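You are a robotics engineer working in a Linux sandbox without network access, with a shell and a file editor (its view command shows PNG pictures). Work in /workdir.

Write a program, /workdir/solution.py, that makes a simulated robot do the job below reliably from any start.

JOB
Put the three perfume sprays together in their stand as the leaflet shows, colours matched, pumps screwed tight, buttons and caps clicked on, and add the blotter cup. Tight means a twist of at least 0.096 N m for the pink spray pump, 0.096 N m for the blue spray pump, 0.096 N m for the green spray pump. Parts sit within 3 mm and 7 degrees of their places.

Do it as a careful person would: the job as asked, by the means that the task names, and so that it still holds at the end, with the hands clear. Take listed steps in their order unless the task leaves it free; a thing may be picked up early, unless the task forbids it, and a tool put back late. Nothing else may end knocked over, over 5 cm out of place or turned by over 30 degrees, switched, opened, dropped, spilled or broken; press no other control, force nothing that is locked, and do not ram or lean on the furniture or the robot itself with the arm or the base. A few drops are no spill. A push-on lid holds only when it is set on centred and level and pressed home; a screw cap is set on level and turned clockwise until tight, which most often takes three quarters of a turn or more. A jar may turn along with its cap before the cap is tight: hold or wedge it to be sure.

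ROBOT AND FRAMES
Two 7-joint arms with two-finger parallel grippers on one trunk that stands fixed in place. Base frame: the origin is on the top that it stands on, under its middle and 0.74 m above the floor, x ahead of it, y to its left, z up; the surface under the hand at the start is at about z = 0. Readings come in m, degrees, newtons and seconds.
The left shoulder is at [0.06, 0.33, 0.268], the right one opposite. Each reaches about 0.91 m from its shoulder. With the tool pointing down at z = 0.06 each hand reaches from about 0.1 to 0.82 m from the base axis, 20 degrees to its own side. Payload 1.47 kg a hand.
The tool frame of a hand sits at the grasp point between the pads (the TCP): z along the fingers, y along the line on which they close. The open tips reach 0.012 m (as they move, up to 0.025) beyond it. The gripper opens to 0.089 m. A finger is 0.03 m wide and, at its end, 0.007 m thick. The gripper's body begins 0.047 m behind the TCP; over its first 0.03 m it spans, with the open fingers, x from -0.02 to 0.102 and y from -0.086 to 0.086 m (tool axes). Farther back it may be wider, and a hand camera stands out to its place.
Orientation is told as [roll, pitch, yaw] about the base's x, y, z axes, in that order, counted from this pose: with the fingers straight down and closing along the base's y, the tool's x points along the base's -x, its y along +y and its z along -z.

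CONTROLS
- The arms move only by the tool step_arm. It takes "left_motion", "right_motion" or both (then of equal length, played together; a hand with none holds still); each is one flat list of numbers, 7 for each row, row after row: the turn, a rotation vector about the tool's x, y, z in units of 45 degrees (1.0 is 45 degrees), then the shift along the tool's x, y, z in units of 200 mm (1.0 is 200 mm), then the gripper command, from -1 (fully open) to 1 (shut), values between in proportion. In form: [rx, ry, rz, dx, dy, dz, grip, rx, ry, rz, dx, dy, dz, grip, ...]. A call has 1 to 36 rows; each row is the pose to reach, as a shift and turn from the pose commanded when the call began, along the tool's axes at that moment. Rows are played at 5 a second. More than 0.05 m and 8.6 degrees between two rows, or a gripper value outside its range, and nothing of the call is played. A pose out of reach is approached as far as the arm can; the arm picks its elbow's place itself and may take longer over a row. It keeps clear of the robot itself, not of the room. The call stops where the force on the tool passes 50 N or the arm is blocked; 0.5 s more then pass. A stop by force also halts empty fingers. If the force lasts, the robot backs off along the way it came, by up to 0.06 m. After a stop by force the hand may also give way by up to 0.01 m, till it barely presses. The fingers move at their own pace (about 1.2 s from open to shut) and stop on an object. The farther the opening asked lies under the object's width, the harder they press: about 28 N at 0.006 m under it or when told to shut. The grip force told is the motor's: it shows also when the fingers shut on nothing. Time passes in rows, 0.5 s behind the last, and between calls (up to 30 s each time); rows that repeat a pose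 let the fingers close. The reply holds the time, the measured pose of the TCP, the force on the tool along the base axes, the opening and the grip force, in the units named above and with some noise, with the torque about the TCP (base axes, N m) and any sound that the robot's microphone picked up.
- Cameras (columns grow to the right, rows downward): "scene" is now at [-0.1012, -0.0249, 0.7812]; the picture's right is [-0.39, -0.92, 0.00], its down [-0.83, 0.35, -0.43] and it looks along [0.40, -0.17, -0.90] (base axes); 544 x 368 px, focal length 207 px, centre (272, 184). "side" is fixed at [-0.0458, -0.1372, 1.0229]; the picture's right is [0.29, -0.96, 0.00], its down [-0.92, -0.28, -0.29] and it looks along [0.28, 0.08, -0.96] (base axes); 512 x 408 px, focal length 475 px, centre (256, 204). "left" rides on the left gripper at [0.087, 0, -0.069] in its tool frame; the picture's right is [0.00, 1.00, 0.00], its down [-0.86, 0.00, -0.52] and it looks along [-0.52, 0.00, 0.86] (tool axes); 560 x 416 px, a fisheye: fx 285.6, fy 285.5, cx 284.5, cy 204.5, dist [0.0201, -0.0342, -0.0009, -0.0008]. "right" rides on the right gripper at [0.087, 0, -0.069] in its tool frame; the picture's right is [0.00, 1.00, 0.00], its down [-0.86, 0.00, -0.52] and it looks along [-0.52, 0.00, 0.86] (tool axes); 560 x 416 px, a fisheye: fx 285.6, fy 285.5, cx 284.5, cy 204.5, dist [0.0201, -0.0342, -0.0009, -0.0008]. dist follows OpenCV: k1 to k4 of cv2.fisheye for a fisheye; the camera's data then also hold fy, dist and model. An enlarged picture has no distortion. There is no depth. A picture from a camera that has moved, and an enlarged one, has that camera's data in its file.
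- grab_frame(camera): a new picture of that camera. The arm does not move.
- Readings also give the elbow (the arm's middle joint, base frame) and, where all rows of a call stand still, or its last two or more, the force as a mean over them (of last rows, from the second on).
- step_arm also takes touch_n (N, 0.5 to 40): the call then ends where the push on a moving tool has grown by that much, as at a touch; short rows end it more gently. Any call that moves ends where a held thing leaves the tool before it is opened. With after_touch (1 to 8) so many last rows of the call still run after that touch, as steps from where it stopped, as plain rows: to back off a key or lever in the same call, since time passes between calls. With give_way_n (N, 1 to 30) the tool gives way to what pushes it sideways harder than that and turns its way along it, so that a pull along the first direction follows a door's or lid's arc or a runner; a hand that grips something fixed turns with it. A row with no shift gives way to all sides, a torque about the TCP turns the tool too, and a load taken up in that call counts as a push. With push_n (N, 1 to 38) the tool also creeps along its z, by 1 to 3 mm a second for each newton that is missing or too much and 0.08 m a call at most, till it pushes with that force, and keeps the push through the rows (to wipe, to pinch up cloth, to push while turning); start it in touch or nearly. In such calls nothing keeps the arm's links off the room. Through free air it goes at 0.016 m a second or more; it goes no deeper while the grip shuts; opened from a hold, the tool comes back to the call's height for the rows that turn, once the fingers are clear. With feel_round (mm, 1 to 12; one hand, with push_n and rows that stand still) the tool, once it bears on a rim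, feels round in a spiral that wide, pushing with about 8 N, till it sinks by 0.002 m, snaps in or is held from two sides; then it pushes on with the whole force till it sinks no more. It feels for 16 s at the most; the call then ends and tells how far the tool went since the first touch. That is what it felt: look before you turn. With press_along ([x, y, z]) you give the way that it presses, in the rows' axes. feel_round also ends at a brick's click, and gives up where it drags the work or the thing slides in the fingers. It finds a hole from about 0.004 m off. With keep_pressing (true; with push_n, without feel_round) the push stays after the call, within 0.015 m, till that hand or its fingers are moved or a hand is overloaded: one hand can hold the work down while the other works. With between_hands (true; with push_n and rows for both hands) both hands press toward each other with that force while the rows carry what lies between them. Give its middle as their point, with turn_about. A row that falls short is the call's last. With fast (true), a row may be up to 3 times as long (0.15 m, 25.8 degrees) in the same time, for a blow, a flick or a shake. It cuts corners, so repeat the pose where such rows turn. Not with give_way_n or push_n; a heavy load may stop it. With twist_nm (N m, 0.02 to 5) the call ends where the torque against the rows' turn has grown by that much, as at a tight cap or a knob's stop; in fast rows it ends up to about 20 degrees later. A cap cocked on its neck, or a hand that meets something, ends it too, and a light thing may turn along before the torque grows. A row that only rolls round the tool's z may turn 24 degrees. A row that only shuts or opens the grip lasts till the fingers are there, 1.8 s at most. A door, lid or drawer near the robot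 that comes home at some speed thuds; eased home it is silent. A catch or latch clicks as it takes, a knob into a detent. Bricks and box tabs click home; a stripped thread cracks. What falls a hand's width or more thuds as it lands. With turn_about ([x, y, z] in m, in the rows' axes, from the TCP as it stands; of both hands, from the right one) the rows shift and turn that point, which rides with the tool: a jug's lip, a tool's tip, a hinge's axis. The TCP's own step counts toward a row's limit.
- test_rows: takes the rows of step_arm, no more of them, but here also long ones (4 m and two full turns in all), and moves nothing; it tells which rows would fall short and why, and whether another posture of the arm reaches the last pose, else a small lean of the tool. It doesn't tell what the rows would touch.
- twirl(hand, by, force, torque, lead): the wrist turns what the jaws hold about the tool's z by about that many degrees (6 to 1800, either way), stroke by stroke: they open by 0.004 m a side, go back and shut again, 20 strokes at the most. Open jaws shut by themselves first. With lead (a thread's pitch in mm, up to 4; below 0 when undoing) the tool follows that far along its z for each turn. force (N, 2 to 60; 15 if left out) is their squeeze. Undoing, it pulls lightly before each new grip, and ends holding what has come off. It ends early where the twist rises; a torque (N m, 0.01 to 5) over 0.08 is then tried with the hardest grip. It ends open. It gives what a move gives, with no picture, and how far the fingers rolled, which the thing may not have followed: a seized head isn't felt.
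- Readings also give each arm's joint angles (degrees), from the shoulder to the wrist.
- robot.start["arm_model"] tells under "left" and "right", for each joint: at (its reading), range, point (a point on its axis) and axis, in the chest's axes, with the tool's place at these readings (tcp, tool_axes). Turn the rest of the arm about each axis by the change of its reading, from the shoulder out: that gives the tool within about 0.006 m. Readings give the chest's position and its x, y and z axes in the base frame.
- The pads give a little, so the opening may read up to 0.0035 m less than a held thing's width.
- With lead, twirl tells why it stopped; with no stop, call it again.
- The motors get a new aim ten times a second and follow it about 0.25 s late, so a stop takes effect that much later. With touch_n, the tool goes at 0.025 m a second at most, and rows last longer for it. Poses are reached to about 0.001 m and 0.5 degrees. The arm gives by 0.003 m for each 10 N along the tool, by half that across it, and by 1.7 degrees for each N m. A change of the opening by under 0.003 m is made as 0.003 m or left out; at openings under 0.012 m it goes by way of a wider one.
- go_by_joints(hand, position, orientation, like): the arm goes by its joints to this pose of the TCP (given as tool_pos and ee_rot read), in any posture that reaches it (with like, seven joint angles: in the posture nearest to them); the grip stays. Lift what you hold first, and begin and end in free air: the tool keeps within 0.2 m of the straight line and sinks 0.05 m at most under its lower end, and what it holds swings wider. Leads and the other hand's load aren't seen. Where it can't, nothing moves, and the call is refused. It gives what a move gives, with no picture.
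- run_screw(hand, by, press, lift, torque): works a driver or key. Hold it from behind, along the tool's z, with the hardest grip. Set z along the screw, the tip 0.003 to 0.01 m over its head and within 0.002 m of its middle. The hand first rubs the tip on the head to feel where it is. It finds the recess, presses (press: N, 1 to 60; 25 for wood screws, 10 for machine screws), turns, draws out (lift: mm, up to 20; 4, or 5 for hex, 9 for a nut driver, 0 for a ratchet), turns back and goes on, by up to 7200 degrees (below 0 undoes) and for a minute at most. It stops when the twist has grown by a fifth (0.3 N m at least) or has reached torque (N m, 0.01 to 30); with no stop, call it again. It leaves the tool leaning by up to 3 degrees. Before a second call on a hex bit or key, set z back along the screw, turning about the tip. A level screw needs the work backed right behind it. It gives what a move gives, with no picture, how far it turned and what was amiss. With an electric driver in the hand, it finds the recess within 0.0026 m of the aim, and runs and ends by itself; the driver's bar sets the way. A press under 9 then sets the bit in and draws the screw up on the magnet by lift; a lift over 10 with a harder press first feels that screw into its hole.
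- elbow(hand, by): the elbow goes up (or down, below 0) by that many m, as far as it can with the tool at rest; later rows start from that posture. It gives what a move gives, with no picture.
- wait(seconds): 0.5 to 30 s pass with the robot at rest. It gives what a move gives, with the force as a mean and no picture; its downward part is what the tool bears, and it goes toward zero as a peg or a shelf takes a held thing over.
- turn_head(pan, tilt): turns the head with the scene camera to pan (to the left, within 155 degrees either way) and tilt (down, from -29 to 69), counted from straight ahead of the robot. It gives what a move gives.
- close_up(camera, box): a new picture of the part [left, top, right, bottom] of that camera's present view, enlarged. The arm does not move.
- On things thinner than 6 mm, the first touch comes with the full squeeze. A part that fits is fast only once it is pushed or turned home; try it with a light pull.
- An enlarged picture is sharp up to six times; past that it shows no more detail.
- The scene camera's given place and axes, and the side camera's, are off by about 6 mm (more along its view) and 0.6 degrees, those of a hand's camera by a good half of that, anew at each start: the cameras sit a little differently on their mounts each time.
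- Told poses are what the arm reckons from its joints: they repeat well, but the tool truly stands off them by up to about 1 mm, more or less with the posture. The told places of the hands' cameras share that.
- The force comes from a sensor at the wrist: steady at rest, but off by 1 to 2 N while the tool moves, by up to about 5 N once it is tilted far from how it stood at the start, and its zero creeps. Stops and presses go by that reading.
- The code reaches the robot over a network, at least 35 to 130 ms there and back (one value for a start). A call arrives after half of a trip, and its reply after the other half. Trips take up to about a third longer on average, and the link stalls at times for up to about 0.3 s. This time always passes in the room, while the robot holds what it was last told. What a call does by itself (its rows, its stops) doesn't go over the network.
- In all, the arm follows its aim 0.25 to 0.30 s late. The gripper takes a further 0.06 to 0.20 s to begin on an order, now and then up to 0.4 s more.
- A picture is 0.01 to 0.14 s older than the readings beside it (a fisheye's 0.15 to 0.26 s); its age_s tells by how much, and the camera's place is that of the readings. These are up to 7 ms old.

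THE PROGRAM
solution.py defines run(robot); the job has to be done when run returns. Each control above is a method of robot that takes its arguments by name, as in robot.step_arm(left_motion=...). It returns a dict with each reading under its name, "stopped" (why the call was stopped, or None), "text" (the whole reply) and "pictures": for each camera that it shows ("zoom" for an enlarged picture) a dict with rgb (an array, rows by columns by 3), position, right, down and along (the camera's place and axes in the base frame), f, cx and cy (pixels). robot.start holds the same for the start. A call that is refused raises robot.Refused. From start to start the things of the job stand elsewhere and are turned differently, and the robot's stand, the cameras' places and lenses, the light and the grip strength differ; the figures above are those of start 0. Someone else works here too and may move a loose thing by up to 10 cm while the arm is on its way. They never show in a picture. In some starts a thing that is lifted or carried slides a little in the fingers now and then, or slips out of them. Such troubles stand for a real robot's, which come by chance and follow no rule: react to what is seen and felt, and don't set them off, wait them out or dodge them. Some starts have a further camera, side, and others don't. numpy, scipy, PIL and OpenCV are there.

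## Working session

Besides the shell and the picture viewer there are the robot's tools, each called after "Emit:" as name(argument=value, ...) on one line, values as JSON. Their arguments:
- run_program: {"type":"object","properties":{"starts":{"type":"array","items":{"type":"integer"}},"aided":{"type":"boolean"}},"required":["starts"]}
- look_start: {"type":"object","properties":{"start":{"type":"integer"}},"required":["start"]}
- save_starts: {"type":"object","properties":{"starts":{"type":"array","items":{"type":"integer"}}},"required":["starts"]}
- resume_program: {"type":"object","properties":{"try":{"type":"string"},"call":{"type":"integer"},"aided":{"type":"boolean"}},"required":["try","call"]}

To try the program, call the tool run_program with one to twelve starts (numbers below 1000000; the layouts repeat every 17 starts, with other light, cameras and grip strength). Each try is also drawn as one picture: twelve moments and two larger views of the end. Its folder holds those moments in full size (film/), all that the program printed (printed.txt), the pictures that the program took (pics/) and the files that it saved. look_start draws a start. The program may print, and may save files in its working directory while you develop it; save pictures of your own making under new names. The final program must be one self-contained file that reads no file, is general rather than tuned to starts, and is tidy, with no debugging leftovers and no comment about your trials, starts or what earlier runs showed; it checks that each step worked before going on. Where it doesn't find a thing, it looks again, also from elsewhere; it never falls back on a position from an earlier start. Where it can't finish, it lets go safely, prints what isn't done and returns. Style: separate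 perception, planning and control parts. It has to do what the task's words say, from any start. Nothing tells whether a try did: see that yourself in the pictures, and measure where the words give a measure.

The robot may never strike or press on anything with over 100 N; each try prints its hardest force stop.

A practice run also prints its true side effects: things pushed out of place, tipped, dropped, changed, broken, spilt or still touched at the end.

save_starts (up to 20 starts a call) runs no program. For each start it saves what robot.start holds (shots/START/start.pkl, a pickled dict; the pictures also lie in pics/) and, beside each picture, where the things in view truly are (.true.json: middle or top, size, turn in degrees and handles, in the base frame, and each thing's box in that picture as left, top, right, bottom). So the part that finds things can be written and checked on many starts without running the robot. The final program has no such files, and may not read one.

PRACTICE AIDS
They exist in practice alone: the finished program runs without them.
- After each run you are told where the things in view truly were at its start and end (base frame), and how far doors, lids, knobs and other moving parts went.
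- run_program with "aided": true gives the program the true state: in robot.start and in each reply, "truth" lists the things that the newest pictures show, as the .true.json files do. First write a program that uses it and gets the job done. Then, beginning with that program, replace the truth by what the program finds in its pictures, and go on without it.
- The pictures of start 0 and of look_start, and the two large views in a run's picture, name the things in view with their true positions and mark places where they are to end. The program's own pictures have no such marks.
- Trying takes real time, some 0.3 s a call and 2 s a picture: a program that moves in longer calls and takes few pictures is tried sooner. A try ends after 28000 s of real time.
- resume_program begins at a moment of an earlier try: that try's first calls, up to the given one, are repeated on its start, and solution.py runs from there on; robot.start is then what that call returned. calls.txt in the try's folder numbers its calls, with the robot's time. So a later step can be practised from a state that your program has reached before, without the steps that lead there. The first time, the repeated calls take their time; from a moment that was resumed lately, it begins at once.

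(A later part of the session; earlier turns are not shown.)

View /workdir/runs/066_start404/film.png

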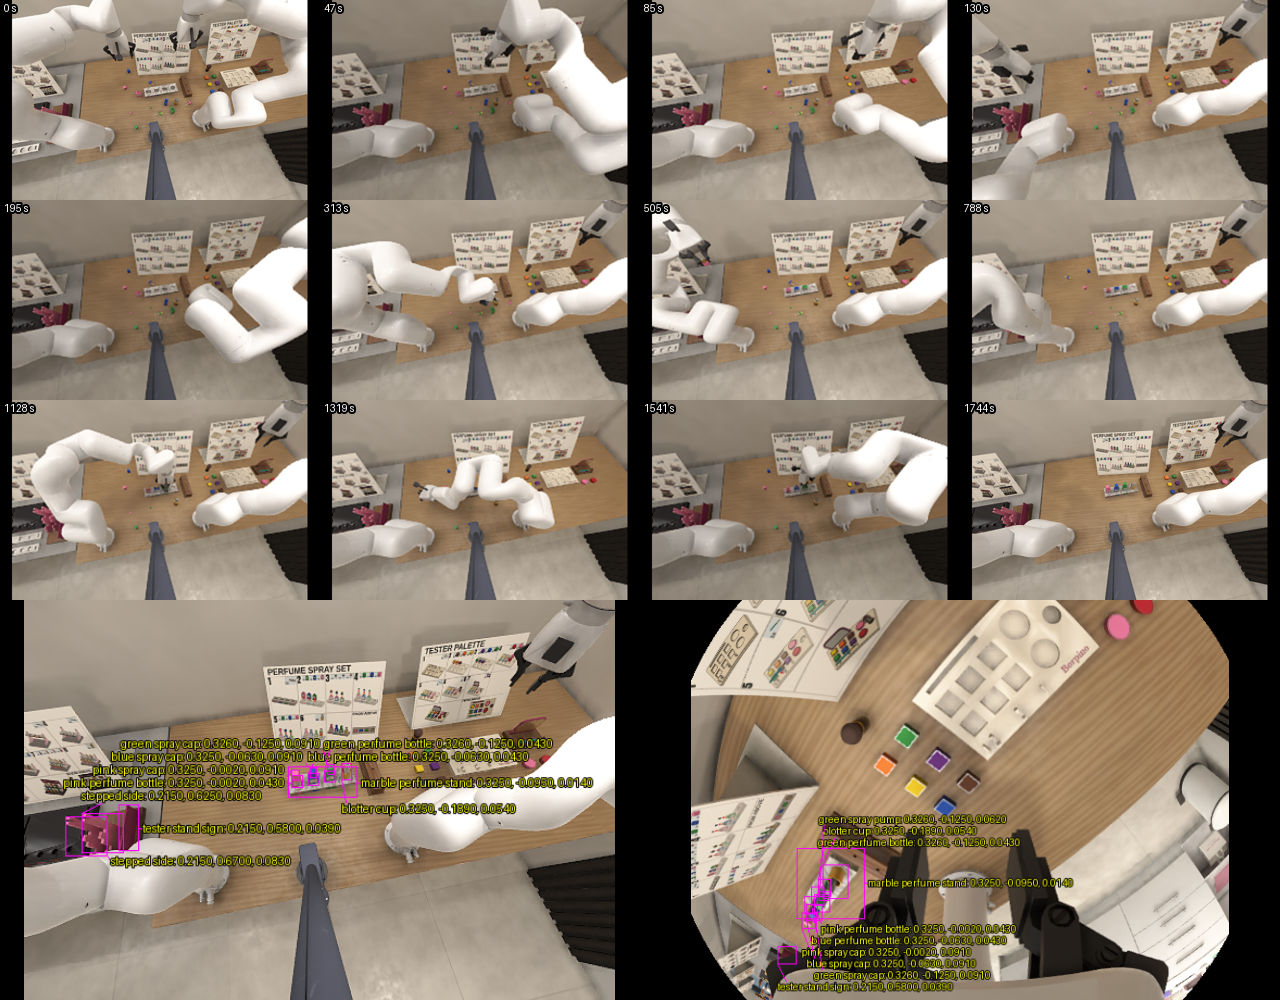

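View /workdir/runs/066_start402/film.png

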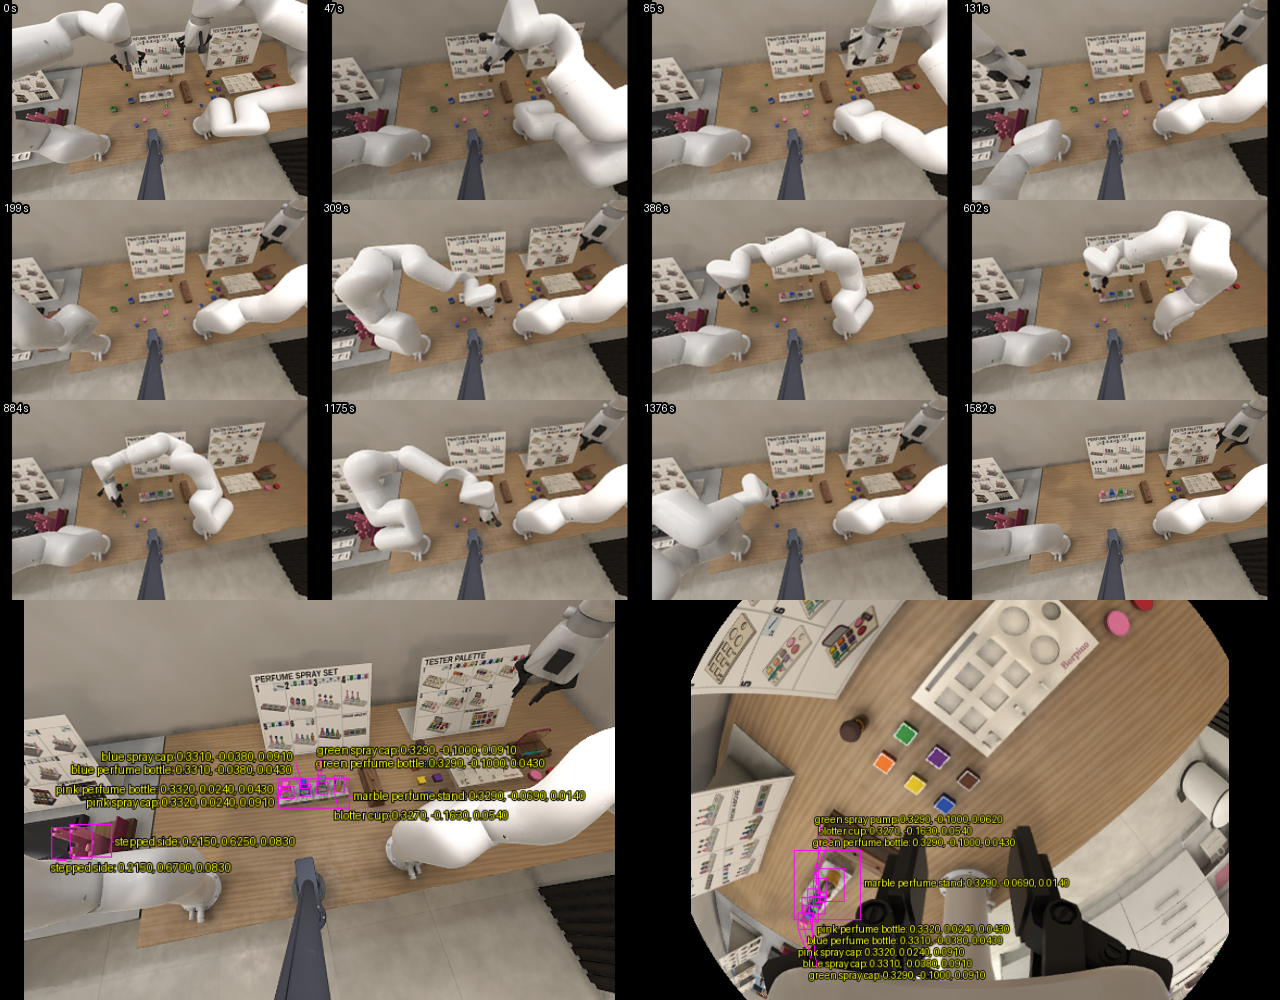

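Emit:
run_program(starts=[410,411,412,413,414,415,416,417,418,419])

```text
start 410: the program ran to its end; ended at 1535 s after 909 calls; force stops 0; side effects: none; picture: runs/067_start410/film.png
truly, at the start (base frame, m): marble perfume stand middle [0.325, -0.045, 0.014], turned -90.0 degrees; pink perfume bottle middle [0.431, 0.061, 0.031], turned -103.0 degrees; blue perfume bottle middle [0.403, -0.021, 0.031], turned 170.0 degrees; green perfume bottle middle [0.271, 0.133, 0.031], turned -141.0 degrees; blotter cup middle [0.451, -0.331, 0.042], turned -82.0 degrees; pink spray pump middle [0.263, -0.043, 0.012], turned -95.0 degrees; pink spray button middle [0.264, 0.041, 0.007], turned -156.0 degrees; pink spray cap middle [0.442, -0.072, 0.014], turned 90.0 degrees; blue spray pump middle [0.177, -0.084, 0.012], turned -169.0 degrees; blue spray button middle [0.4, -0.149, 0.007], turned -93.0 degrees; blue spray cap middle [0.217, -0.021, 0.014], turned -82.0 degrees; green spray pump middle [0.172, -0.009, 0.012], turned -14.0 degrees; green spray button middle [0.168, -0.146, 0.007], turned 67.0 degrees; green spray cap middle [0.181, 0.076, 0.014], turned 116.0 degrees; perfume spray leaflet middle [0.576, 0.063, 0.133], turned -89.0 degrees; pump holder middle [0.32, -0.24, 0.025], turned -90.0 degrees
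truly, at the end (base frame, m): marble perfume stand middle [0.325, -0.045, 0.014], turned -90.0 degrees; pink perfume bottle middle [0.325, 0.048, 0.043], turned 90.0 degrees; blue perfume bottle middle [0.325, -0.014, 0.043], turned 90.0 degrees; green perfume bottle middle [0.326, -0.076, 0.043], turned -90.0 degrees; blotter cup middle [0.325, -0.138, 0.054], turned -21.0 degrees; pink spray pump middle [0.325, 0.048, 0.062], turned 100.0 degrees; pink spray button middle [0.325, 0.048, 0.092], turned 114.0 degrees; pink spray cap middle [0.325, 0.048, 0.091], turned -164.0 degrees; blue spray pump middle [0.325, -0.014, 0.062], turned -108.0 degrees; blue spray button middle [0.325, -0.014, 0.092], turned -108.0 degrees; blue spray cap middle [0.325, -0.014, 0.091], turned -70.0 degrees; green spray pump middle [0.326, -0.076, 0.062], turned -16.0 degrees; green spray button middle [0.326, -0.076, 0.092], turned 86.0 degrees; green spray cap middle [0.326, -0.076, 0.091], turned 81.0 degrees; stepped side middle [0.215, 0.675, 0.083], turned -90.0 degrees; stepped side middle [0.215, 0.72, 0.083], turned -90.0 degrees
Trouble: the posture that the right arm took leaves it too little room.
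Trouble: the blue cap is not seen where it was.
All parts are fitted.

start 411: the program ran to its end; ended at 1453 s after 865 calls; force stops 0; side effects: none; picture: runs/067_start411/film.png
truly, at the start (base frame, m): marble perfume stand middle [0.314, 0.011, 0.014], turned -91.0 degrees; pink perfume bottle middle [0.404, -0.061, 0.031], turned -30.0 degrees; blue perfume bottle middle [0.456, 0.345, 0.031], turned -160.0 degrees; green perfume bottle middle [0.145, 0.024, 0.031], turned 75.0 degrees; blotter cup middle [0.186, -0.187, 0.042], turned 84.0 degrees; pink spray pump middle [0.234, 0.053, 0.012], turned -117.0 degrees; pink spray button middle [0.406, -0.288, 0.007], turned 6.0 degrees; pink spray cap middle [0.27, 0.181, 0.014], turned 121.0 degrees; blue spray pump middle [0.398, -0.24, 0.012], turned 0.0 degrees; blue spray button middle [0.246, -0.08, 0.007], turned -39.0 degrees; blue spray cap middle [0.151, -0.084, 0.014], turned 63.0 degrees; green spray pump middle [0.437, 0.061, 0.012], turned 136.0 degrees; green spray button middle [0.208, 0.278, 0.007], turned -144.0 degrees; green spray cap middle [0.229, 0.005, 0.014], turned 171.0 degrees; pump holder middle [0.32, -0.19, 0.025], turned -90.0 degrees; perfume spray leaflet middle [0.606, -0.06, 0.133], turned -87.0 degrees
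truly, at the end (base frame, m): marble perfume stand middle [0.314, 0.011, 0.014], turned -91.0 degrees; pink perfume bottle middle [0.316, 0.104, 0.043], turned -92.0 degrees; blue perfume bottle middle [0.315, 0.042, 0.043], turned 89.0 degrees; green perfume bottle middle [0.313, -0.02, 0.043], turned 90.0 degrees; blotter cup middle [0.312, -0.082, 0.054], turned 92.0 degrees; pink spray pump middle [0.316, 0.104, 0.062], turned -96.0 degrees; pink spray button middle [0.316, 0.104, 0.092], turned 60.0 degrees; pink spray cap middle [0.316, 0.104, 0.091], turned 104.0 degrees; blue spray pump middle [0.315, 0.042, 0.062], turned -91.0 degrees; blue spray button middle [0.315, 0.042, 0.092], turned -55.0 degrees; blue spray cap middle [0.315, 0.042, 0.091], turned 117.0 degrees; green spray pump middle [0.313, -0.02, 0.062], turned -95.0 degrees; green spray button middle [0.313, -0.02, 0.093], turned -106.0 degrees; green spray cap middle [0.313, -0.02, 0.091], turned 164.0 degrees; stepped side middle [0.215, 0.725, 0.083], turned -90.0 degrees; stepped side middle [0.215, 0.77, 0.083], turned -90.0 degrees
Trouble: the posture that the right arm took leaves it too little room.
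All parts are fitted.

start 412: the program ran to its end; ended at 1463 s after 843 calls; force stops 0; side effects: none; picture: runs/067_start412/film.png
truly, at the start (base frame, m): marble perfume stand middle [0.281, -0.002, 0.014], turned 105.0 degrees; pink perfume bottle middle [0.246, 0.167, 0.031], turned 106.0 degrees; blue perfume bottle middle [0.151, 0.15, 0.031], turned -41.0 degrees; green perfume bottle middle [0.304, 0.2, 0.031], turned -38.0 degrees; blotter cup middle [0.12, -0.13, 0.042], turned 5.0 degrees; pink spray pump middle [0.378, -0.18, 0.012], turned 92.0 degrees; pink spray button middle [0.372, 0.094, 0.007], turned 9.0 degrees; pink spray cap middle [0.28, 0.355, 0.014], turned -171.0 degrees; blue spray pump middle [0.357, -0.31, 0.012], turned 127.0 degrees; blue spray button middle [0.037, -0.169, 0.007], turned -126.0 degrees; blue spray cap middle [0.317, 0.265, 0.014], turned 178.0 degrees; green spray pump middle [0.177, -0.283, 0.012], turned 94.0 degrees; green spray button middle [0.374, -0.03, 0.007], turned -17.0 degrees; green spray cap middle [0.183, -0.015, 0.014], turned 2.0 degrees; perfume spray leaflet middle [0.548, -0.109, 0.133], turned -97.0 degrees; pump holder middle [0.263, -0.234, 0.025], turned -98.0 degrees
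truly, at the end (base frame, m): marble perfume stand middle [0.281, -0.002, 0.014], turned 105.0 degrees; pink perfume bottle middle [0.306, -0.091, 0.043], turned 105.0 degrees; blue perfume bottle middle [0.289, -0.031, 0.043], turned 106.0 degrees; green perfume bottle middle [0.273, 0.029, 0.043], turned -75.0 degrees; blotter cup middle [0.257, 0.088, 0.054], turned 46.0 degrees; pink spray pump middle [0.306, -0.091, 0.062], turned 28.0 degrees; pink spray button middle [0.306, -0.091, 0.092], turned -5.0 degrees; pink spray cap middle [0.306, -0.091, 0.091], turned -96.0 degrees; blue spray pump middle [0.289, -0.031, 0.062], turned 65.0 degrees; blue spray button middle [0.289, -0.031, 0.092], turned 134.0 degrees; blue spray cap middle [0.289, -0.031, 0.091], turned 158.0 degrees; green spray pump middle [0.273, 0.029, 0.062], turned 19.0 degrees; green spray button middle [0.273, 0.029, 0.092], turned -12.0 degrees; green spray cap middle [0.273, 0.029, 0.091], turned -8.0 degrees; stepped side middle [0.165, 0.675, 0.083], turned -90.0 degrees; stepped side middle [0.165, 0.72, 0.083], turned -90.0 degrees
All parts are fitted.

start 413: the program ran to its end; ended at 1628 s after 1002 calls; force stops 0; side effects: none; picture: runs/067_start413/film.png
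truly, at the start (base frame, m): marble perfume stand middle [0.318, 0.014, 0.014], turned -85.0 degrees; pink perfume bottle middle [0.21, 0.151, 0.031], turned 45.0 degrees; blue perfume bottle middle [0.272, 0.245, 0.031], turned -176.0 degrees; green perfume bottle middle [0.079, 0.068, 0.031], turned 154.0 degrees; blotter cup middle [0.403, -0.268, 0.042], turned -107.0 degrees; pink spray pump middle [0.168, 0.053, 0.012], turned 162.0 degrees; pink spray button middle [0.14, -0.234, 0.007], turned -39.0 degrees; pink spray cap middle [0.449, 0.078, 0.014], turned 166.0 degrees; blue spray pump middle [0.334, -0.325, 0.012], turned -168.0 degrees; blue spray button middle [0.465, -0.009, 0.007], turned -153.0 degrees; blue spray cap middle [0.22, 0.253, 0.014], turned -154.0 degrees; green spray pump middle [0.211, -0.069, 0.012], turned 65.0 degrees; green spray button middle [0.254, 0.366, 0.007], turned 133.0 degrees; green spray cap middle [0.466, 0.299, 0.014], turned -142.0 degrees; pump holder middle [0.32, -0.19, 0.025], turned -90.0 degrees; perfume spray leaflet middle [0.605, -0.042, 0.133], turned -90.0 degrees
truly, at the end (base frame, m): marble perfume stand middle [0.318, 0.014, 0.014], turned -85.0 degrees; pink perfume bottle middle [0.309, 0.106, 0.043], turned 95.0 degrees; blue perfume bottle middle [0.315, 0.045, 0.043], turned -85.0 degrees; green perfume bottle middle [0.321, -0.017, 0.043], turned 95.0 degrees; blotter cup middle [0.327, -0.079, 0.054], turned -107.0 degrees; pink spray pump middle [0.309, 0.106, 0.062], turned -55.0 degrees; pink spray cap middle [0.309, 0.106, 0.091], turned 56.0 degrees; blue spray pump middle [0.315, 0.045, 0.062], turned 27.0 degrees; blue spray button middle [0.315, 0.045, 0.092], turned -55.0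 degrees; blue spray cap middle [0.315, 0.045, 0.091], turned -179.0 degrees; green spray pump middle [0.321, -0.017, 0.062], turned -111.0 degrees; green spray button middle [0.321, -0.017, 0.092], turned 149.0 degrees; green spray cap middle [0.321, -0.017, 0.091], turned 161.0 degrees; stepped side middle [0.215, 0.725, 0.083], turned -90.0 degrees; stepped side middle [0.215, 0.77, 0.083], turned -90.0 degrees; tester stand sign middle [0.215, 0.68, 0.039], turned -180.0 degrees
Trouble: the part slipped out of the right hand.
All parts are fitted.

start 414: the program ran to its end; ended at 1476 s after 891 calls; force stops 0; side effects: none; picture: runs/067_start414/film.png
truly, at the start (base frame, m): marble perfume stand middle [0.295, -0.036, 0.014], turned -103.0 degrees; pink perfume bottle middle [0.457, 0.06, 0.031], turned 88.0 degrees; blue perfume bottle middle [0.395, -0.094, 0.031], turned 81.0 degrees; green perfume bottle middle [0.089, 0.06, 0.031], turned 158.0 degrees; blotter cup middle [0.217, -0.364, 0.042], turned 55.0 degrees; pink spray pump middle [0.398, -0.007, 0.012], turned 130.0 degrees; pink spray cap middle [0.168, 0.252, 0.014], turned 27.0 degrees; blue spray pump middle [0.411, 0.05, 0.012], turned -100.0 degrees; blue spray button middle [0.145, 0.16, 0.007], turned -131.0 degrees; blue spray cap middle [0.343, 0.2, 0.014], turned -150.0 degrees; green spray pump middle [0.149, -0.177, 0.012], turned 37.0 degrees; green spray button middle [0.152, 0.026, 0.007], turned 30.0 degrees; green spray cap middle [0.284, 0.134, 0.014], turned 168.0 degrees; perfume spray leaflet middle [0.589, -0.121, 0.133], turned -91.0 degrees; pump holder middle [0.32, -0.24, 0.025], turned -90.0 degrees; orange eyeshadow pan middle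 [0.372, -0.434, 0.008], turned -90.0 degrees
truly, at the end (base frame, m): marble perfume stand middle [0.295, -0.036, 0.014], turned -103.0 degrees; pink perfume bottle middle [0.317, 0.055, 0.043], turned -103.0 degrees; blue perfume bottle middle [0.303, -0.005, 0.043], turned 77.0 degrees; green perfume bottle middle [0.289, -0.065, 0.043], turned 77.0 degrees; blotter cup middle [0.274, -0.127, 0.054], turned -148.0 degrees; pink spray pump middle [0.317, 0.055, 0.062], turned 26.0 degrees; pink spray cap middle [0.317, 0.055, 0.091], turned 89.0 degrees; blue spray pump middle [0.303, -0.005, 0.062], turned -42.0 degrees; blue spray button middle [0.303, -0.005, 0.092], turned -134.0 degrees; blue spray cap middle [0.303, -0.005, 0.091], turned -168.0 degrees; green spray pump middle [0.289, -0.065, 0.062], turned 36.0 degrees; green spray button middle [0.289, -0.065, 0.092], turned 8.0 degrees; green spray cap middle [0.289, -0.065, 0.091], turned 142.0 degrees; stepped side middle [0.215, 0.675, 0.083], turned -90.0 degrees; stepped side middle [0.215, 0.72, 0.083], turned -90.0 degrees; tester stand sign middle [0.215, 0.63, 0.039], turned -180.0 degrees
Trouble: the left arm fell short of a pose (no stop was told).
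All parts are fitted.

start 415: the program ran to its end; ended at 1533 s after 884 calls; force stops 0; side effects: none; picture: runs/067_start415/film.png
truly, at the start (base frame, m): marble perfume stand middle [0.325, -0.095, 0.014], turned -90.0 degrees; pink perfume bottle middle [0.363, 0.089, 0.031], turned -7.0 degrees; blue perfume bottle middle [0.481, 0.133, 0.031], turned 143.0 degrees; green perfume bottle middle [0.408, -0.186, 0.031], turned 47.0 degrees; blotter cup middle [0.143, -0.128, 0.042], turned -88.0 degrees; pink spray pump middle [0.172, -0.331, 0.012], turned 147.0 degrees; pink spray button middle [0.368, 0.146, 0.007], turned -115.0 degrees; pink spray cap middle [0.175, -0.043, 0.014], turned -84.0 degrees; blue spray pump middle [0.245, -0.103, 0.012], turned -25.0 degrees; blue spray button middle [0.401, -0.132, 0.007], turned 96.0 degrees; blue spray cap middle [0.282, 0.194, 0.014], turned 175.0 degrees; green spray pump middle [0.396, -0.04, 0.012], turned -59.0 degrees; green spray button middle [0.313, 0.061, 0.007], turned -57.0 degrees; green spray cap middle [0.464, 0.031, 0.014], turned -176.0 degrees; pump holder middle [0.32, -0.29, 0.025], turned -90.0 degrees; perfume spray leaflet middle [0.614, -0.128, 0.133], turned -90.0 degrees
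truly, at the end (base frame, m): marble perfume stand middle [0.325, -0.095, 0.014], turned -90.0 degrees; pink perfume bottle middle [0.325, -0.002, 0.043], turned -89.0 degrees; blue perfume bottle middle [0.325, -0.063, 0.043], turned 90.0 degrees; green perfume bottle middle [0.325, -0.126, 0.043], turned 91.0 degrees; blotter cup middle [0.325, -0.188, 0.054], turned -63.0 degrees; pink spray pump middle [0.325, -0.002, 0.062], turned 97.0 degrees; pink spray button middle [0.325, -0.002, 0.092], turned -125.0 degrees; pink spray cap middle [0.325, -0.002, 0.091], turned -58.0 degrees; blue spray pump middle [0.325, -0.063, 0.062], turned -80.0 degrees; blue spray button middle [0.325, -0.063, 0.092], turned 71.0 degrees; blue spray cap middle [0.325, -0.063, 0.091], turned 155.0 degrees; green spray pump middle [0.325, -0.126, 0.062], turned 13.0 degrees; green spray button middle [0.325, -0.126, 0.092], turned -59.0 degrees; green spray cap middle [0.325, -0.126, 0.091], turned 68.0 degrees; stepped side middle [0.215, 0.625, 0.083], turned -90.0 degrees; tester stand sign middle [0.215, 0.58, 0.039], turned -180.0 degrees
Trouble: the posture that the right arm took leaves it too little room.
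Trouble: the posture that the right arm took leaves it too little room.
All parts are fitted.

start 416: the program ran to its end; ended at 1346 s after 924 calls; force stops 0; side effects: none; picture: runs/067_start416/film.png
truly, at the start (base frame, m): marble perfume stand middle [0.325, 0.405, 0.014], turned -90.0 degrees; pink perfume bottle middle [0.269, 0.572, 0.031], turned -6.0 degrees; blue perfume bottle middle [0.343, 0.688, 0.031], turned 177.0 degrees; green perfume bottle middle [0.464, 0.629, 0.031], turned -102.0 degrees; blotter cup middle [0.442, 0.293, 0.042], turned 68.0 degrees; pink spray pump middle [0.392, 0.456, 0.012], turned 36.0 degrees; pink spray button middle [0.089, 0.544, 0.007], turned 114.0 degrees; pink spray cap middle [0.446, 0.37, 0.014], turned -128.0 degrees; blue spray pump middle [0.128, 0.058, 0.012], turned 132.0 degrees; blue spray button middle [0.132, 0.22, 0.007], turned 139.0 degrees; blue spray cap middle [0.185, 0.495, 0.014], turned -119.0 degrees; green spray pump middle [0.248, 0.296, 0.012], turned -34.0 degrees; green spray button middle [0.179, 0.597, 0.007], turned 122.0 degrees; green spray cap middle [0.244, 0.429, 0.014], turned -131.0 degrees; powder brush middle [0.445, -0.017, 0.034], turned -90.0 degrees; orange eyeshadow pan middle [0.372, 0.016, 0.008], turned -90.0 degrees
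truly, at the end (base frame, m): marble perfume stand middle [0.325, 0.405, 0.014], turned -90.0 degrees; pink perfume bottle middle [0.326, 0.498, 0.043], turned -90.0 degrees; blue perfume bottle middle [0.325, 0.436, 0.043], turned -90.0 degrees; green perfume bottle middle [0.325, 0.374, 0.043], turned -90.0 degrees; blotter cup middle [0.326, 0.311, 0.054], turned 168.0 degrees; pink spray pump middle [0.326, 0.498, 0.062], turned 11.0 degrees; pink spray button middle [0.326, 0.498, 0.092], turned 69.0 degrees; pink spray cap middle [0.326, 0.498, 0.091], turned 142.0 degrees; blue spray pump middle [0.325, 0.436, 0.062], turned 49.0 degrees; blue spray button middle [0.325, 0.436, 0.092], turned -141.0 degrees; blue spray cap middle [0.325, 0.436, 0.091], turned -154.0 degrees; green spray pump middle [0.325, 0.374, 0.062], turned -104.0 degrees; green spray button middle [0.325, 0.374, 0.092], turned 77.0 degrees; green spray cap middle [0.325, 0.374, 0.091], turned 154.0 degrees; palette mirror middle [0.393, -0.47, 0.049], turned -90.0 degrees; eyeshadow brush middle [0.336, -0.47, 0.026], turned -90.0 degrees
All parts are fitted.

start 417: the program ran to its end; ended at 1404 s after 823 calls; force stops 0; side effects: none; picture: runs/067_start417/film.png
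truly, at the start (base frame, m): marble perfume stand middle [0.306, -0.109, 0.014], turned -84.0 degrees; pink perfume bottle middle [0.426, -0.096, 0.031], turned 60.0 degrees; blue perfume bottle middle [0.324, 0.08, 0.031], turned 57.0 degrees; green perfume bottle middle [0.22, -0.106, 0.031], turned -89.0 degrees; blotter cup middle [0.186, -0.343, 0.042], turned -33.0 degrees; pink spray pump middle [0.31, -0.467, 0.012], turned 127.0 degrees; pink spray button middle [0.396, 0.031, 0.007], turned 137.0 degrees; pink spray cap middle [0.223, 0.06, 0.014], turned -52.0 degrees; blue spray pump middle [0.243, -0.171, 0.012], turned -32.0 degrees; blue spray button middle [0.258, 0.165, 0.007], turned -103.0 degrees; blue spray cap middle [0.373, 0.211, 0.014], turned -148.0 degrees; green spray pump middle [0.41, -0.261, 0.012], turned 107.0 degrees; green spray button middle [0.424, -0.185, 0.007], turned 7.0 degrees; green spray cap middle [0.311, 0.187, 0.014], turned -63.0 degrees; perfume spray leaflet middle [0.597, -0.153, 0.133], turned -91.0 degrees; pump holder middle [0.32, -0.29, 0.025], turned -90.0 degrees
truly, at the end (base frame, m): marble perfume stand middle [0.306, -0.109, 0.014], turned -84.0 degrees; pink perfume bottle middle [0.297, -0.016, 0.043], turned 96.0 degrees; blue perfume bottle middle [0.303, -0.078, 0.043], turned 96.0 degrees; green perfume bottle middle [0.309, -0.139, 0.043], turned -84.0 degrees; blotter cup middle [0.316, -0.202, 0.054], turned -124.0 degrees; pink spray pump middle [0.297, -0.016, 0.062], turned 98.0 degrees; pink spray button middle [0.297, -0.016, 0.092], turned 144.0 degrees; pink spray cap middle [0.297, -0.016, 0.091], turned -59.0 degrees; blue spray pump middle [0.303, -0.078, 0.062], turned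 19.0 degrees; blue spray button middle [0.303, -0.078, 0.092], turned -127.0 degrees; blue spray cap middle [0.303, -0.078, 0.091], turned -162.0 degrees; green spray pump middle [0.309, -0.139, 0.062], turned -8.0 degrees; green spray button middle [0.309, -0.139, 0.092], turned 12.0 degrees; green spray cap middle [0.309, -0.139, 0.091], turned -92.0 degrees; stepped side middle [0.215, 0.67, 0.083], turned -90.0 degrees; stepped side middle [0.215, 0.625, 0.083], turned -90.0 degrees
All parts are fitted.

start 418: the program ran to its end; ended at 1692 s after 968 calls; force stops 0; side effects: none; picture: runs/067_start418/film.png
truly, at the start (base frame, m): marble perfume stand middle [0.314, -0.054, 0.014], turned 11.0 degrees; pink perfume bottle middle [0.182, 0.234, 0.031], turned 88.0 degrees; blue perfume bottle middle [0.372, 0.114, 0.031], turned -65.0 degrees; green perfume bottle middle [0.384, 0.191, 0.031], turned 91.0 degrees; blotter cup middle [0.145, -0.194, 0.042], turned 73.0 degrees; pink spray pump middle [0.211, -0.449, 0.012], turned -41.0 degrees; pink spray button middle [0.118, -0.066, 0.007], turned -55.0 degrees; pink spray cap middle [0.409, 0.044, 0.014], turned -124.0 degrees; blue spray pump middle [0.41, -0.181, 0.012], turned -51.0 degrees; blue spray button middle [0.148, 0.121, 0.007], turned -100.0 degrees; blue spray cap middle [0.212, -0.225, 0.014], turned 16.0 degrees; green spray pump middle [0.345, -0.267, 0.012], turned -11.0 degrees; green spray button middle [0.256, -0.223, 0.007], turned -84.0 degrees; green spray cap middle [0.141, -0.025, 0.014], turned -50.0 degrees; perfume spray leaflet middle [0.59, -0.078, 0.133], turned -91.0 degrees; pump holder middle [0.244, -0.333, 0.025], turned -80.0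 degrees
truly, at the end (base frame, m): marble perfume stand middle [0.314, -0.054, 0.014], turned 11.0 degrees; pink perfume bottle middle [0.223, -0.072, 0.043], turned -169.0 degrees; blue perfume bottle middle [0.284, -0.06, 0.043], turned -169.0 degrees; green perfume bottle middle [0.344, -0.048, 0.043], turned 11.0 degrees; blotter cup middle [0.405, -0.036, 0.054], turned 50.0 degrees; pink spray pump middle [0.223, -0.072, 0.062], turned 45.0 degrees; pink spray button middle [0.223, -0.072, 0.093], turned 44.0 degrees; pink spray cap middle [0.223, -0.072, 0.091], turned -129.0 degrees; blue spray pump middle [0.284, -0.06, 0.062], turned 45.0 degrees; blue spray button middle [0.284, -0.06, 0.093], turned -123.0 degrees; blue spray cap middle [0.284, -0.06, 0.091], turned 142.0 degrees; green spray pump middle [0.344, -0.048, 0.062], turned 133.0 degrees; green spray button middle [0.344, -0.048, 0.092], turned -103.0 degrees; green spray cap middle [0.344, -0.048, 0.091], turned -14.0 degrees; stepped side middle [0.215, 0.62, 0.083], turned -90.0 degrees; stepped side middle [0.215, 0.575, 0.083], turned -90.0 degrees
Trouble: the pink pump is 5 mm and 1 degrees off where it was.
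Trouble: the part slipped out of the right hand.
Trouble: the part slipped out of the left hand.
All parts are fitted.

start 419: the program ran to its end; ended at 1505 s after 936 calls; force stops 0; side effects: none; picture: runs/067_start419/film.png
truly, at the start (base frame, m): marble perfume stand middle [0.329, -0.069, 0.014], turned -92.0 degrees; pink perfume bottle middle [0.18, -0.107, 0.031], turned -69.0 degrees; blue perfume bottle middle [0.319, 0.113, 0.031], turned -82.0 degrees; green perfume bottle middle [0.276, 0.237, 0.031], turned -86.0 degrees; blotter cup middle [0.457, -0.207, 0.042], turned -18.0 degrees; pink spray pump middle [0.417, -0.135, 0.012], turned 60.0 degrees; pink spray button middle [0.261, -0.005, 0.007], turned 149.0 degrees; pink spray cap middle [0.164, 0.04, 0.014], turned -47.0 degrees; blue spray pump middle [0.195, -0.362, 0.012], turned -70.0 degrees; blue spray button middle [0.125, -0.229, 0.007], turned 144.0 degrees; blue spray cap middle [0.139, 0.096, 0.014], turned -164.0 degrees; green spray pump middle [0.252, -0.127, 0.012], turned 172.0 degrees; green spray button middle [0.102, -0.12, 0.007], turned 10.0 degrees; green spray cap middle [0.481, 0.145, 0.014], turned 92.0 degrees; pump holder middle [0.32, -0.29, 0.025], turned -90.0 degrees; perfume spray leaflet middle [0.614, -0.13, 0.133], turned -92.0 degrees
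truly, at the end (base frame, m): marble perfume stand middle [0.329, -0.069, 0.014], turned -92.0 degrees; pink perfume bottle middle [0.332, 0.023, 0.043], turned -92.0 degrees; blue perfume bottle middle [0.33, -0.038, 0.043], turned -91.0 degrees; green perfume bottle middle [0.329, -0.1, 0.043], turned -92.0 degrees; blotter cup middle [0.327, -0.163, 0.054], turned 60.0 degrees; pink spray pump middle [0.332, 0.023, 0.062], turned -121.0 degrees; pink spray button middle [0.332, 0.023, 0.092], turned -90.0 degrees; pink spray cap middle [0.332, 0.023, 0.091], turned 16.0 degrees; blue spray pump middle [0.33, -0.038, 0.062], turned -94.0 degrees; blue spray button middle [0.33, -0.038, 0.092], turned 59.0 degrees; blue spray cap middle [0.33, -0.038, 0.091], turned 155.0 degrees; green spray pump middle [0.329, -0.1, 0.062], turned 115.0 degrees; green spray button middle [0.329, -0.1, 0.092], turned 118.0 degrees; green spray cap middle [0.329, -0.1, 0.091], turned 91.0 degrees; stepped side middle [0.215, 0.67, 0.083], turned -90.0 degrees; stepped side middle [0.215, 0.625, 0.083], turned -90.0 degrees
Trouble: the pink cap is not seen where it was.
Trouble: the part slipped out of the right hand.
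Trouble: the right arm fell short of a pose (no stop was told).
All parts are fitted.
```

```bash
cd /workdir; ls runs/067_start414/pics | wc -l; ls runs/067_start414/pics | tail -30; ls runs/067_start414/film; grep -n "twirl" runs/067_start414/calls.txt | cut -c1-260; sed -n 1,4p runs/067_start414/calls.txt | cut -c1-300; grep -n "push_n" runs/067_start414/calls.txt | cut -c1-200 | tail -30
```

```text
612
872_zoom.json
872_zoom.png
876_zoom.json
876_zoom.png
879_zoom.json
879_zoom.png
881_zoom.json
881_zoom.png
883_zoom.json
883_zoom.png
894_zoom.json
894_zoom.png
907_zoom.json
907_zoom.png
909_zoom.json
909_zoom.png
911_zoom.json
911_zoom.png
913_zoom.json
913_zoom.png
916_zoom.json
916_zoom.png
921_zoom.json
921_zoom.png
923_zoom.json
923_zoom.png
924_zoom.json
924_zoom.png
942_zoom.json
942_zoom.png
00_0s.png
01_47s.png
02_87s.png
03_133s.png
04_190s.png
05_282s.png
06_392s.png
07_605s.png
08_881s.png
09_1101s.png
10_1287s.png
11_1476s.png
417:417 605.4 s twirl
418:418 626.7 s twirl
473:473 792.8 s twirl
572:572 1045.3 s twirl
1 1.7 s step_arm
2 3.3 s step_arm
3 3.5 s test_rows
4 8.2 s step_arm
```

```bash
cd /workdir; grep -n "^def \|^class \|^# \|^    def " solution.py | sed -n 1,260p
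```

```text
15:# ----------------------------------------------------------------------------
16:# Geometry
17:# ----------------------------------------------------------------------------
23:def unit(vector):
28:def turn(axis, degrees):
32:def nearest_axes(matrix):
36:def frame(axes=None, origin=(0, 0, 0)):
44:def inverse(pose):
48:def transform(pose, points):
52:def shifted(pose, offset):
56:def heading(vector):
60:def wrap(degrees):
64:def angle_between(a, b):
68:def gap_between(a, b):
74:def axes_along(z, x_hint=X):
82:def tool_axes(yaw, lean=0.0):
87:def lattice(reach, step, dimensions=2):
94:def blend(a, b, share):
100:def subdivide(poses, length, degrees):
110:# ----------------------------------------------------------------------------
111:# Solids: the convex pieces that every model is made of
112:# ----------------------------------------------------------------------------
114:class Box:
115:    def __init__(self, x, y, z, paint=None, rounding=0.0):
125:    def distance(self, points):
130:    def skin(self, spacing):
137:class Cylinder:
140:    def __init__(self, r, z, paint=None, rounding=0.0):
150:    def ring(r, z, count):
154:    def distance(self, points):
159:    def skin(self, spacing):
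165:# ----------------------------------------------------------------------------
166:# Models of the kit and of the robot (metres)
167:# ----------------------------------------------------------------------------
188:def both_ways(half):
192:def solids_of(kind, colour=None, seated=False):
218:class Thing:
219:    def __init__(self, kind, colour=None, pose=None, solids=None):
228:    def at(self, pose):
233:    def as_seated(self):
237:    def centre(self):
241:    def axis(self):
245:    def bottom(self):
248:    def distance(self, points):
253:def kit_parts():
258:def fingertip(opening):
263:def finger_solids(opening):
284:def robot_fixtures(shoulders):
297:def gripper_at(tool, opening):
301:# ----------------------------------------------------------------------------
302:# Perception: pictures, colours and outlines
303:# ----------------------------------------------------------------------------
305:def ramp(value, low, high):
309:def camera_pose(picture):
314:def log_tones(rgb):
320:def table_tone(rgb, usual):
328:class View:
331:    def __init__(self, picture, hand, tool, mount, opening, usual_tone):
341:    def set_mount(self, mount):
345:    def project(self, points):
349:    def depth(self, points):
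352:    def shows(self, points, border=2):
356:    def ray(self, pixel):
359:    def plane_map(self, plane):
364:    def paint_over(self, image, thing, value, margin):
374:    def unblocked(self):
381:    def colours(self, pixels):
386:    def tones(self, pixels=None):
391:    def score(self, paint, pixels=None):
395:    def find_edges(self, pixels, normals, paint, reach):
418:def whiteness(red, blue):
438:# Gold mirrors the colour that it stands on, and glares from above: there, the end of that colour tells more.
443:def silhouette(view, pose, solid):
450:def outline_samples(view, pose, solid, count):
466:# ----------------------------------------------------------------------------
467:# Perception: fitting models to pictures
468:# ----------------------------------------------------------------------------
470:def hidden(view, points, thing, skip=None, paint=None, margin=0.0012):
489:def visible_outline(view, thing, others):
506:def edge_gaps(view, paint, points, normals, reach):
516:def contrast(view, paint, points, normals, shifts, width):
523:def slide_to_outline(thing, views, others, reach):
531:def robust_step(slopes, gaps, weights, spreads, leeway, moved=0):
540:def nudged(pose, step, pivot):
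545:class Fit(collections.namedtuple("Fit", "pose agreement samples misfit")):
546:    def support(self):
551:def fit_thing(thing, views, others, shift, spin, reach, axes=np.eye(3)):
580:def fit_slab(slab, views, others, shift):
584:def fit_part(part, views, others, shift, spin, rise=0.0):
590:def fit_across(part, view, others, shift, spin=0.0):
595:def fit_in_hand(part, view, others, way, farthest, knocked):
597:    def slide(pose, direction, reach):
617:# Straight pieces of a finger's outline: two ends and the outward side, as (x, out from the pad, z from the tip).
627:def finger_outline(view):
639:def fit_mount(views, mount):
664:def refine_mount(views, mount, things, others):
684:# ----------------------------------------------------------------------------
685:# Perception: finding things in several views
686:# ----------------------------------------------------------------------------
688:class Chart:
691:    def __init__(self, low, high, cell):
695:    def point(self, row, column):
698:    def places(self):
703:    def warp(self, view, image, z, method=cv2.INTER_LINEAR):
708:    def votes(self, views, paint, *heights):
720:def best_views(views, points, others, count):
732:def find_far_edge(views):
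739:def find_slab(kind, views, others):
763:def read_strips(stand, views, others):
789:def resting_axes(kind):
798:def rested(part, axes, place, level):
804:def match_part(model, turns, place, level, views):
818:def levels_near(place, others):
829:def find_spots(paints, views, area, known):
848:def rimmed_share(part, view):
856:def judged(model, fit, views, doubt=0.0):
864:def sight_parts(models, place, views, others, propped):
881:def choose_parts(sightings, others):
892:def mouth_evidence(part, view, others):
908:def end_for_end(part, pivot):
912:def true_attitude(part, views, others):
914:    def misfit(guess):
917:    def merit(guess):
933:# ----------------------------------------------------------------------------
934:# Perception: what is known of the table
935:# ----------------------------------------------------------------------------
937:class Clutter:
943:    def __init__(self, heights=None):
954:    def carve(cls, views, known):
981:    def cleared_round(self, part, views, known):
986:    def distance(self, points):
992:class World:
993:    def __init__(self, shoulders):
1000:    def __getitem__(self, name):
1003:    def __contains__(self, name):
1006:    def put(self, thing):
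1010:    def forget(self, name):
1014:    def others(self, *names):
1017:    def clearance(self, points, ignored=(), reach=0.03):
1030:# ----------------------------------------------------------------------------
1031:# Planning: the arms' kinematics
1032:# ----------------------------------------------------------------------------
1034:class Chain:
1039:    def __init__(self, start, hand):
1049:    def forward(self, joints):
1063:    def first_guess(self, goals):
1073:    def solve(self, goals, guess=None, steps=30, plain=True):
1089:    def links(self, joints):
1099:    def strain(self, joints):
1105:# ----------------------------------------------------------------------------
1106:# Planning: clearance and routes
1107:# ----------------------------------------------------------------------------
1119:def station_pose(chain, azimuth, radius, lean=20, twist=0):
1126:def carried(poses, points):
1133:def finger_skin(*openings):
1142:def body_clearance(world, tools, ignored=(), coarseness=1):
1148:def own_clearance(world, tools, opening):
1156:def link_clearance(world, chain, joints, ignored=()):
1162:def wrist_clearance(world, tools):
1167:def is_cramped(world, chain, joints, goal):
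1175:def raised(chain, pose, height, guess):
1183:def swing(world, chain, ends, end_postures, skin, shortcut):
1201:def plan_route(world, chain, joints, start, goal, openings, held=None):
1224:# ----------------------------------------------------------------------------
1225:# Planning: how to hold a part where it lies and where it is to go
1226:# ----------------------------------------------------------------------------
1230:# The tool's axes in a part's frame, for pads that bear on its sides or on its ends.
1234:# Where the pads may bear: a stretch along the part's axis, the width there, the tool's axes, the spins that suit, a cost.
1246:# pose: the tool in the part's frame, before it is spun about the part's axis
1247:# family: the same for grips that differ only in the part's place in the pads
1249:# empty, loaded: the ways out from the tool's pose, as offsets, without and with the part
1251:# goal: the part at the pose that it is taken to
1256:def grip_pose(axes, height, width, across, depth):
1262:def grips_for(kind):
1280:def working_grip(part):
1286:def dragging_grip(part):
1293:def clamped(part, tool, meant):
1301:def crowding(room):
1305:class Berth:
1312:    def __init__(self, world, hand, chain, vetoes, part, grips, lift, cost):
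1323:    def off_vetoes(self, tools, reach):
1332:    def rate(self, chain, tools):
1353:    def blocked(self, tools):
1360:    def finger_room(self, tools, opening, around_part):
1371:    def way_out(self, tool, opening, ways, loaded):
1388:    def hold(self, grip, bound=np.inf):
1396:    def search(self, grip, bound):
1428:def usable_grips(berths):
1433:def best_transfer(sources, targets, grips, bound):
1449:# ----------------------------------------------------------------------------
1450:# Planning: where each part belongs, and how to get it there
1451:# ----------------------------------------------------------------------------
1453:# Heights of a part's foot over the pocket's floor: when it is home, when it rests loose, and when it meets its seat.
1454:# Up to leeway over loose, it can't be resting on a rim. drops: how far over its lowest place a hand may leave it.
1465:def support_of(part):
1470:def seat_pose(world, part, height):
1477:def seat_offset(world, part):
1481:def is_on_seat(world, part):
1488:def loose_near(world, part, reach):
1495:def sight_on_seat(world, part, view):
1509:def open_spots(world, part, goal, shunned):
1524:def roomiest_way(world, part):
1531:def resting_places(part, spot):
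1540:def leaning_places(rest):
1546:class Planner:
1551:    def __init__(self, world, chains):
1557:    def forgive(self):
1561:    def berths(self, part, lift=None, cost=0.0, grips=None, hands=HANDS):
1565:    def transfer(self, part):
1583:    def can_pick(self, sources):
1586:    def set_down(self, sources, rest, bound):
1594:    def detour(self, sources, targets, spots, best):
1610:    def step_aside(self, sources, spots):
1621:    def visit(self, part, grip):
1626:    def put_down(self, hand, part, grip):
1636:# ----------------------------------------------------------------------------
1637:# Control: one arm with its gripper and camera
1638:# ----------------------------------------------------------------------------
1640:class Trouble(Exception):
1644:class Blocked(Trouble):
1648:class Dropped(Trouble):
1652:class Link:
1655:    def __init__(self, robot):
1660:    def call(self, control, **arguments):
1670:    def clicked(self):
1674:class Arm:
1679:    def __init__(self, link, hand):
1689:    def read(self, name):
1693:    def pose(self):
1698:    def joints(self):
1702:    def opening(self):
1706:    def force(self):
1709:    def rows(self, poses):
1719:    def play(self, poses, **guards):
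1731:    def move(self, *poses, stride=0.04, slack=0.004):
1739:    def settle(self, pose):
1747:    def feel(self, pose, newtons, stride=0.005):
1754:    def push(self, newtons, floor, until=lambda: False):
1774:    def grip(self, opening):
1779:    def reaches(self, route, *last):
1784:    def take_posture(self, pose, joints=None):
1794:    def twirl(self, degrees, torque):
1800:    def look(self, point=None, radius=None):
1817:    def calibrate(self):
1831:# ----------------------------------------------------------------------------
1832:# Control: moving about and looking for things
1833:# ----------------------------------------------------------------------------
1835:class Crew:
1838:    def __init__(self, robot):
1844:    def route(self, arm, goal):
1849:    def first_out_of_reach(self, arm, holds):
1861:    def travel(self, arm, goal):
1876:    def unwind(self, arm):
1890:    def raise_upper_arm(self, arm):
1896:    def park(self, arm):
1904:    def make_way_for(self, arm):
1913:    def prepare(self):
1924:    def sweep(self, stops):
1936:    def zoom(self, views, targets):
1950:    def survey(self, wanted, stops, area, propped=False):
```

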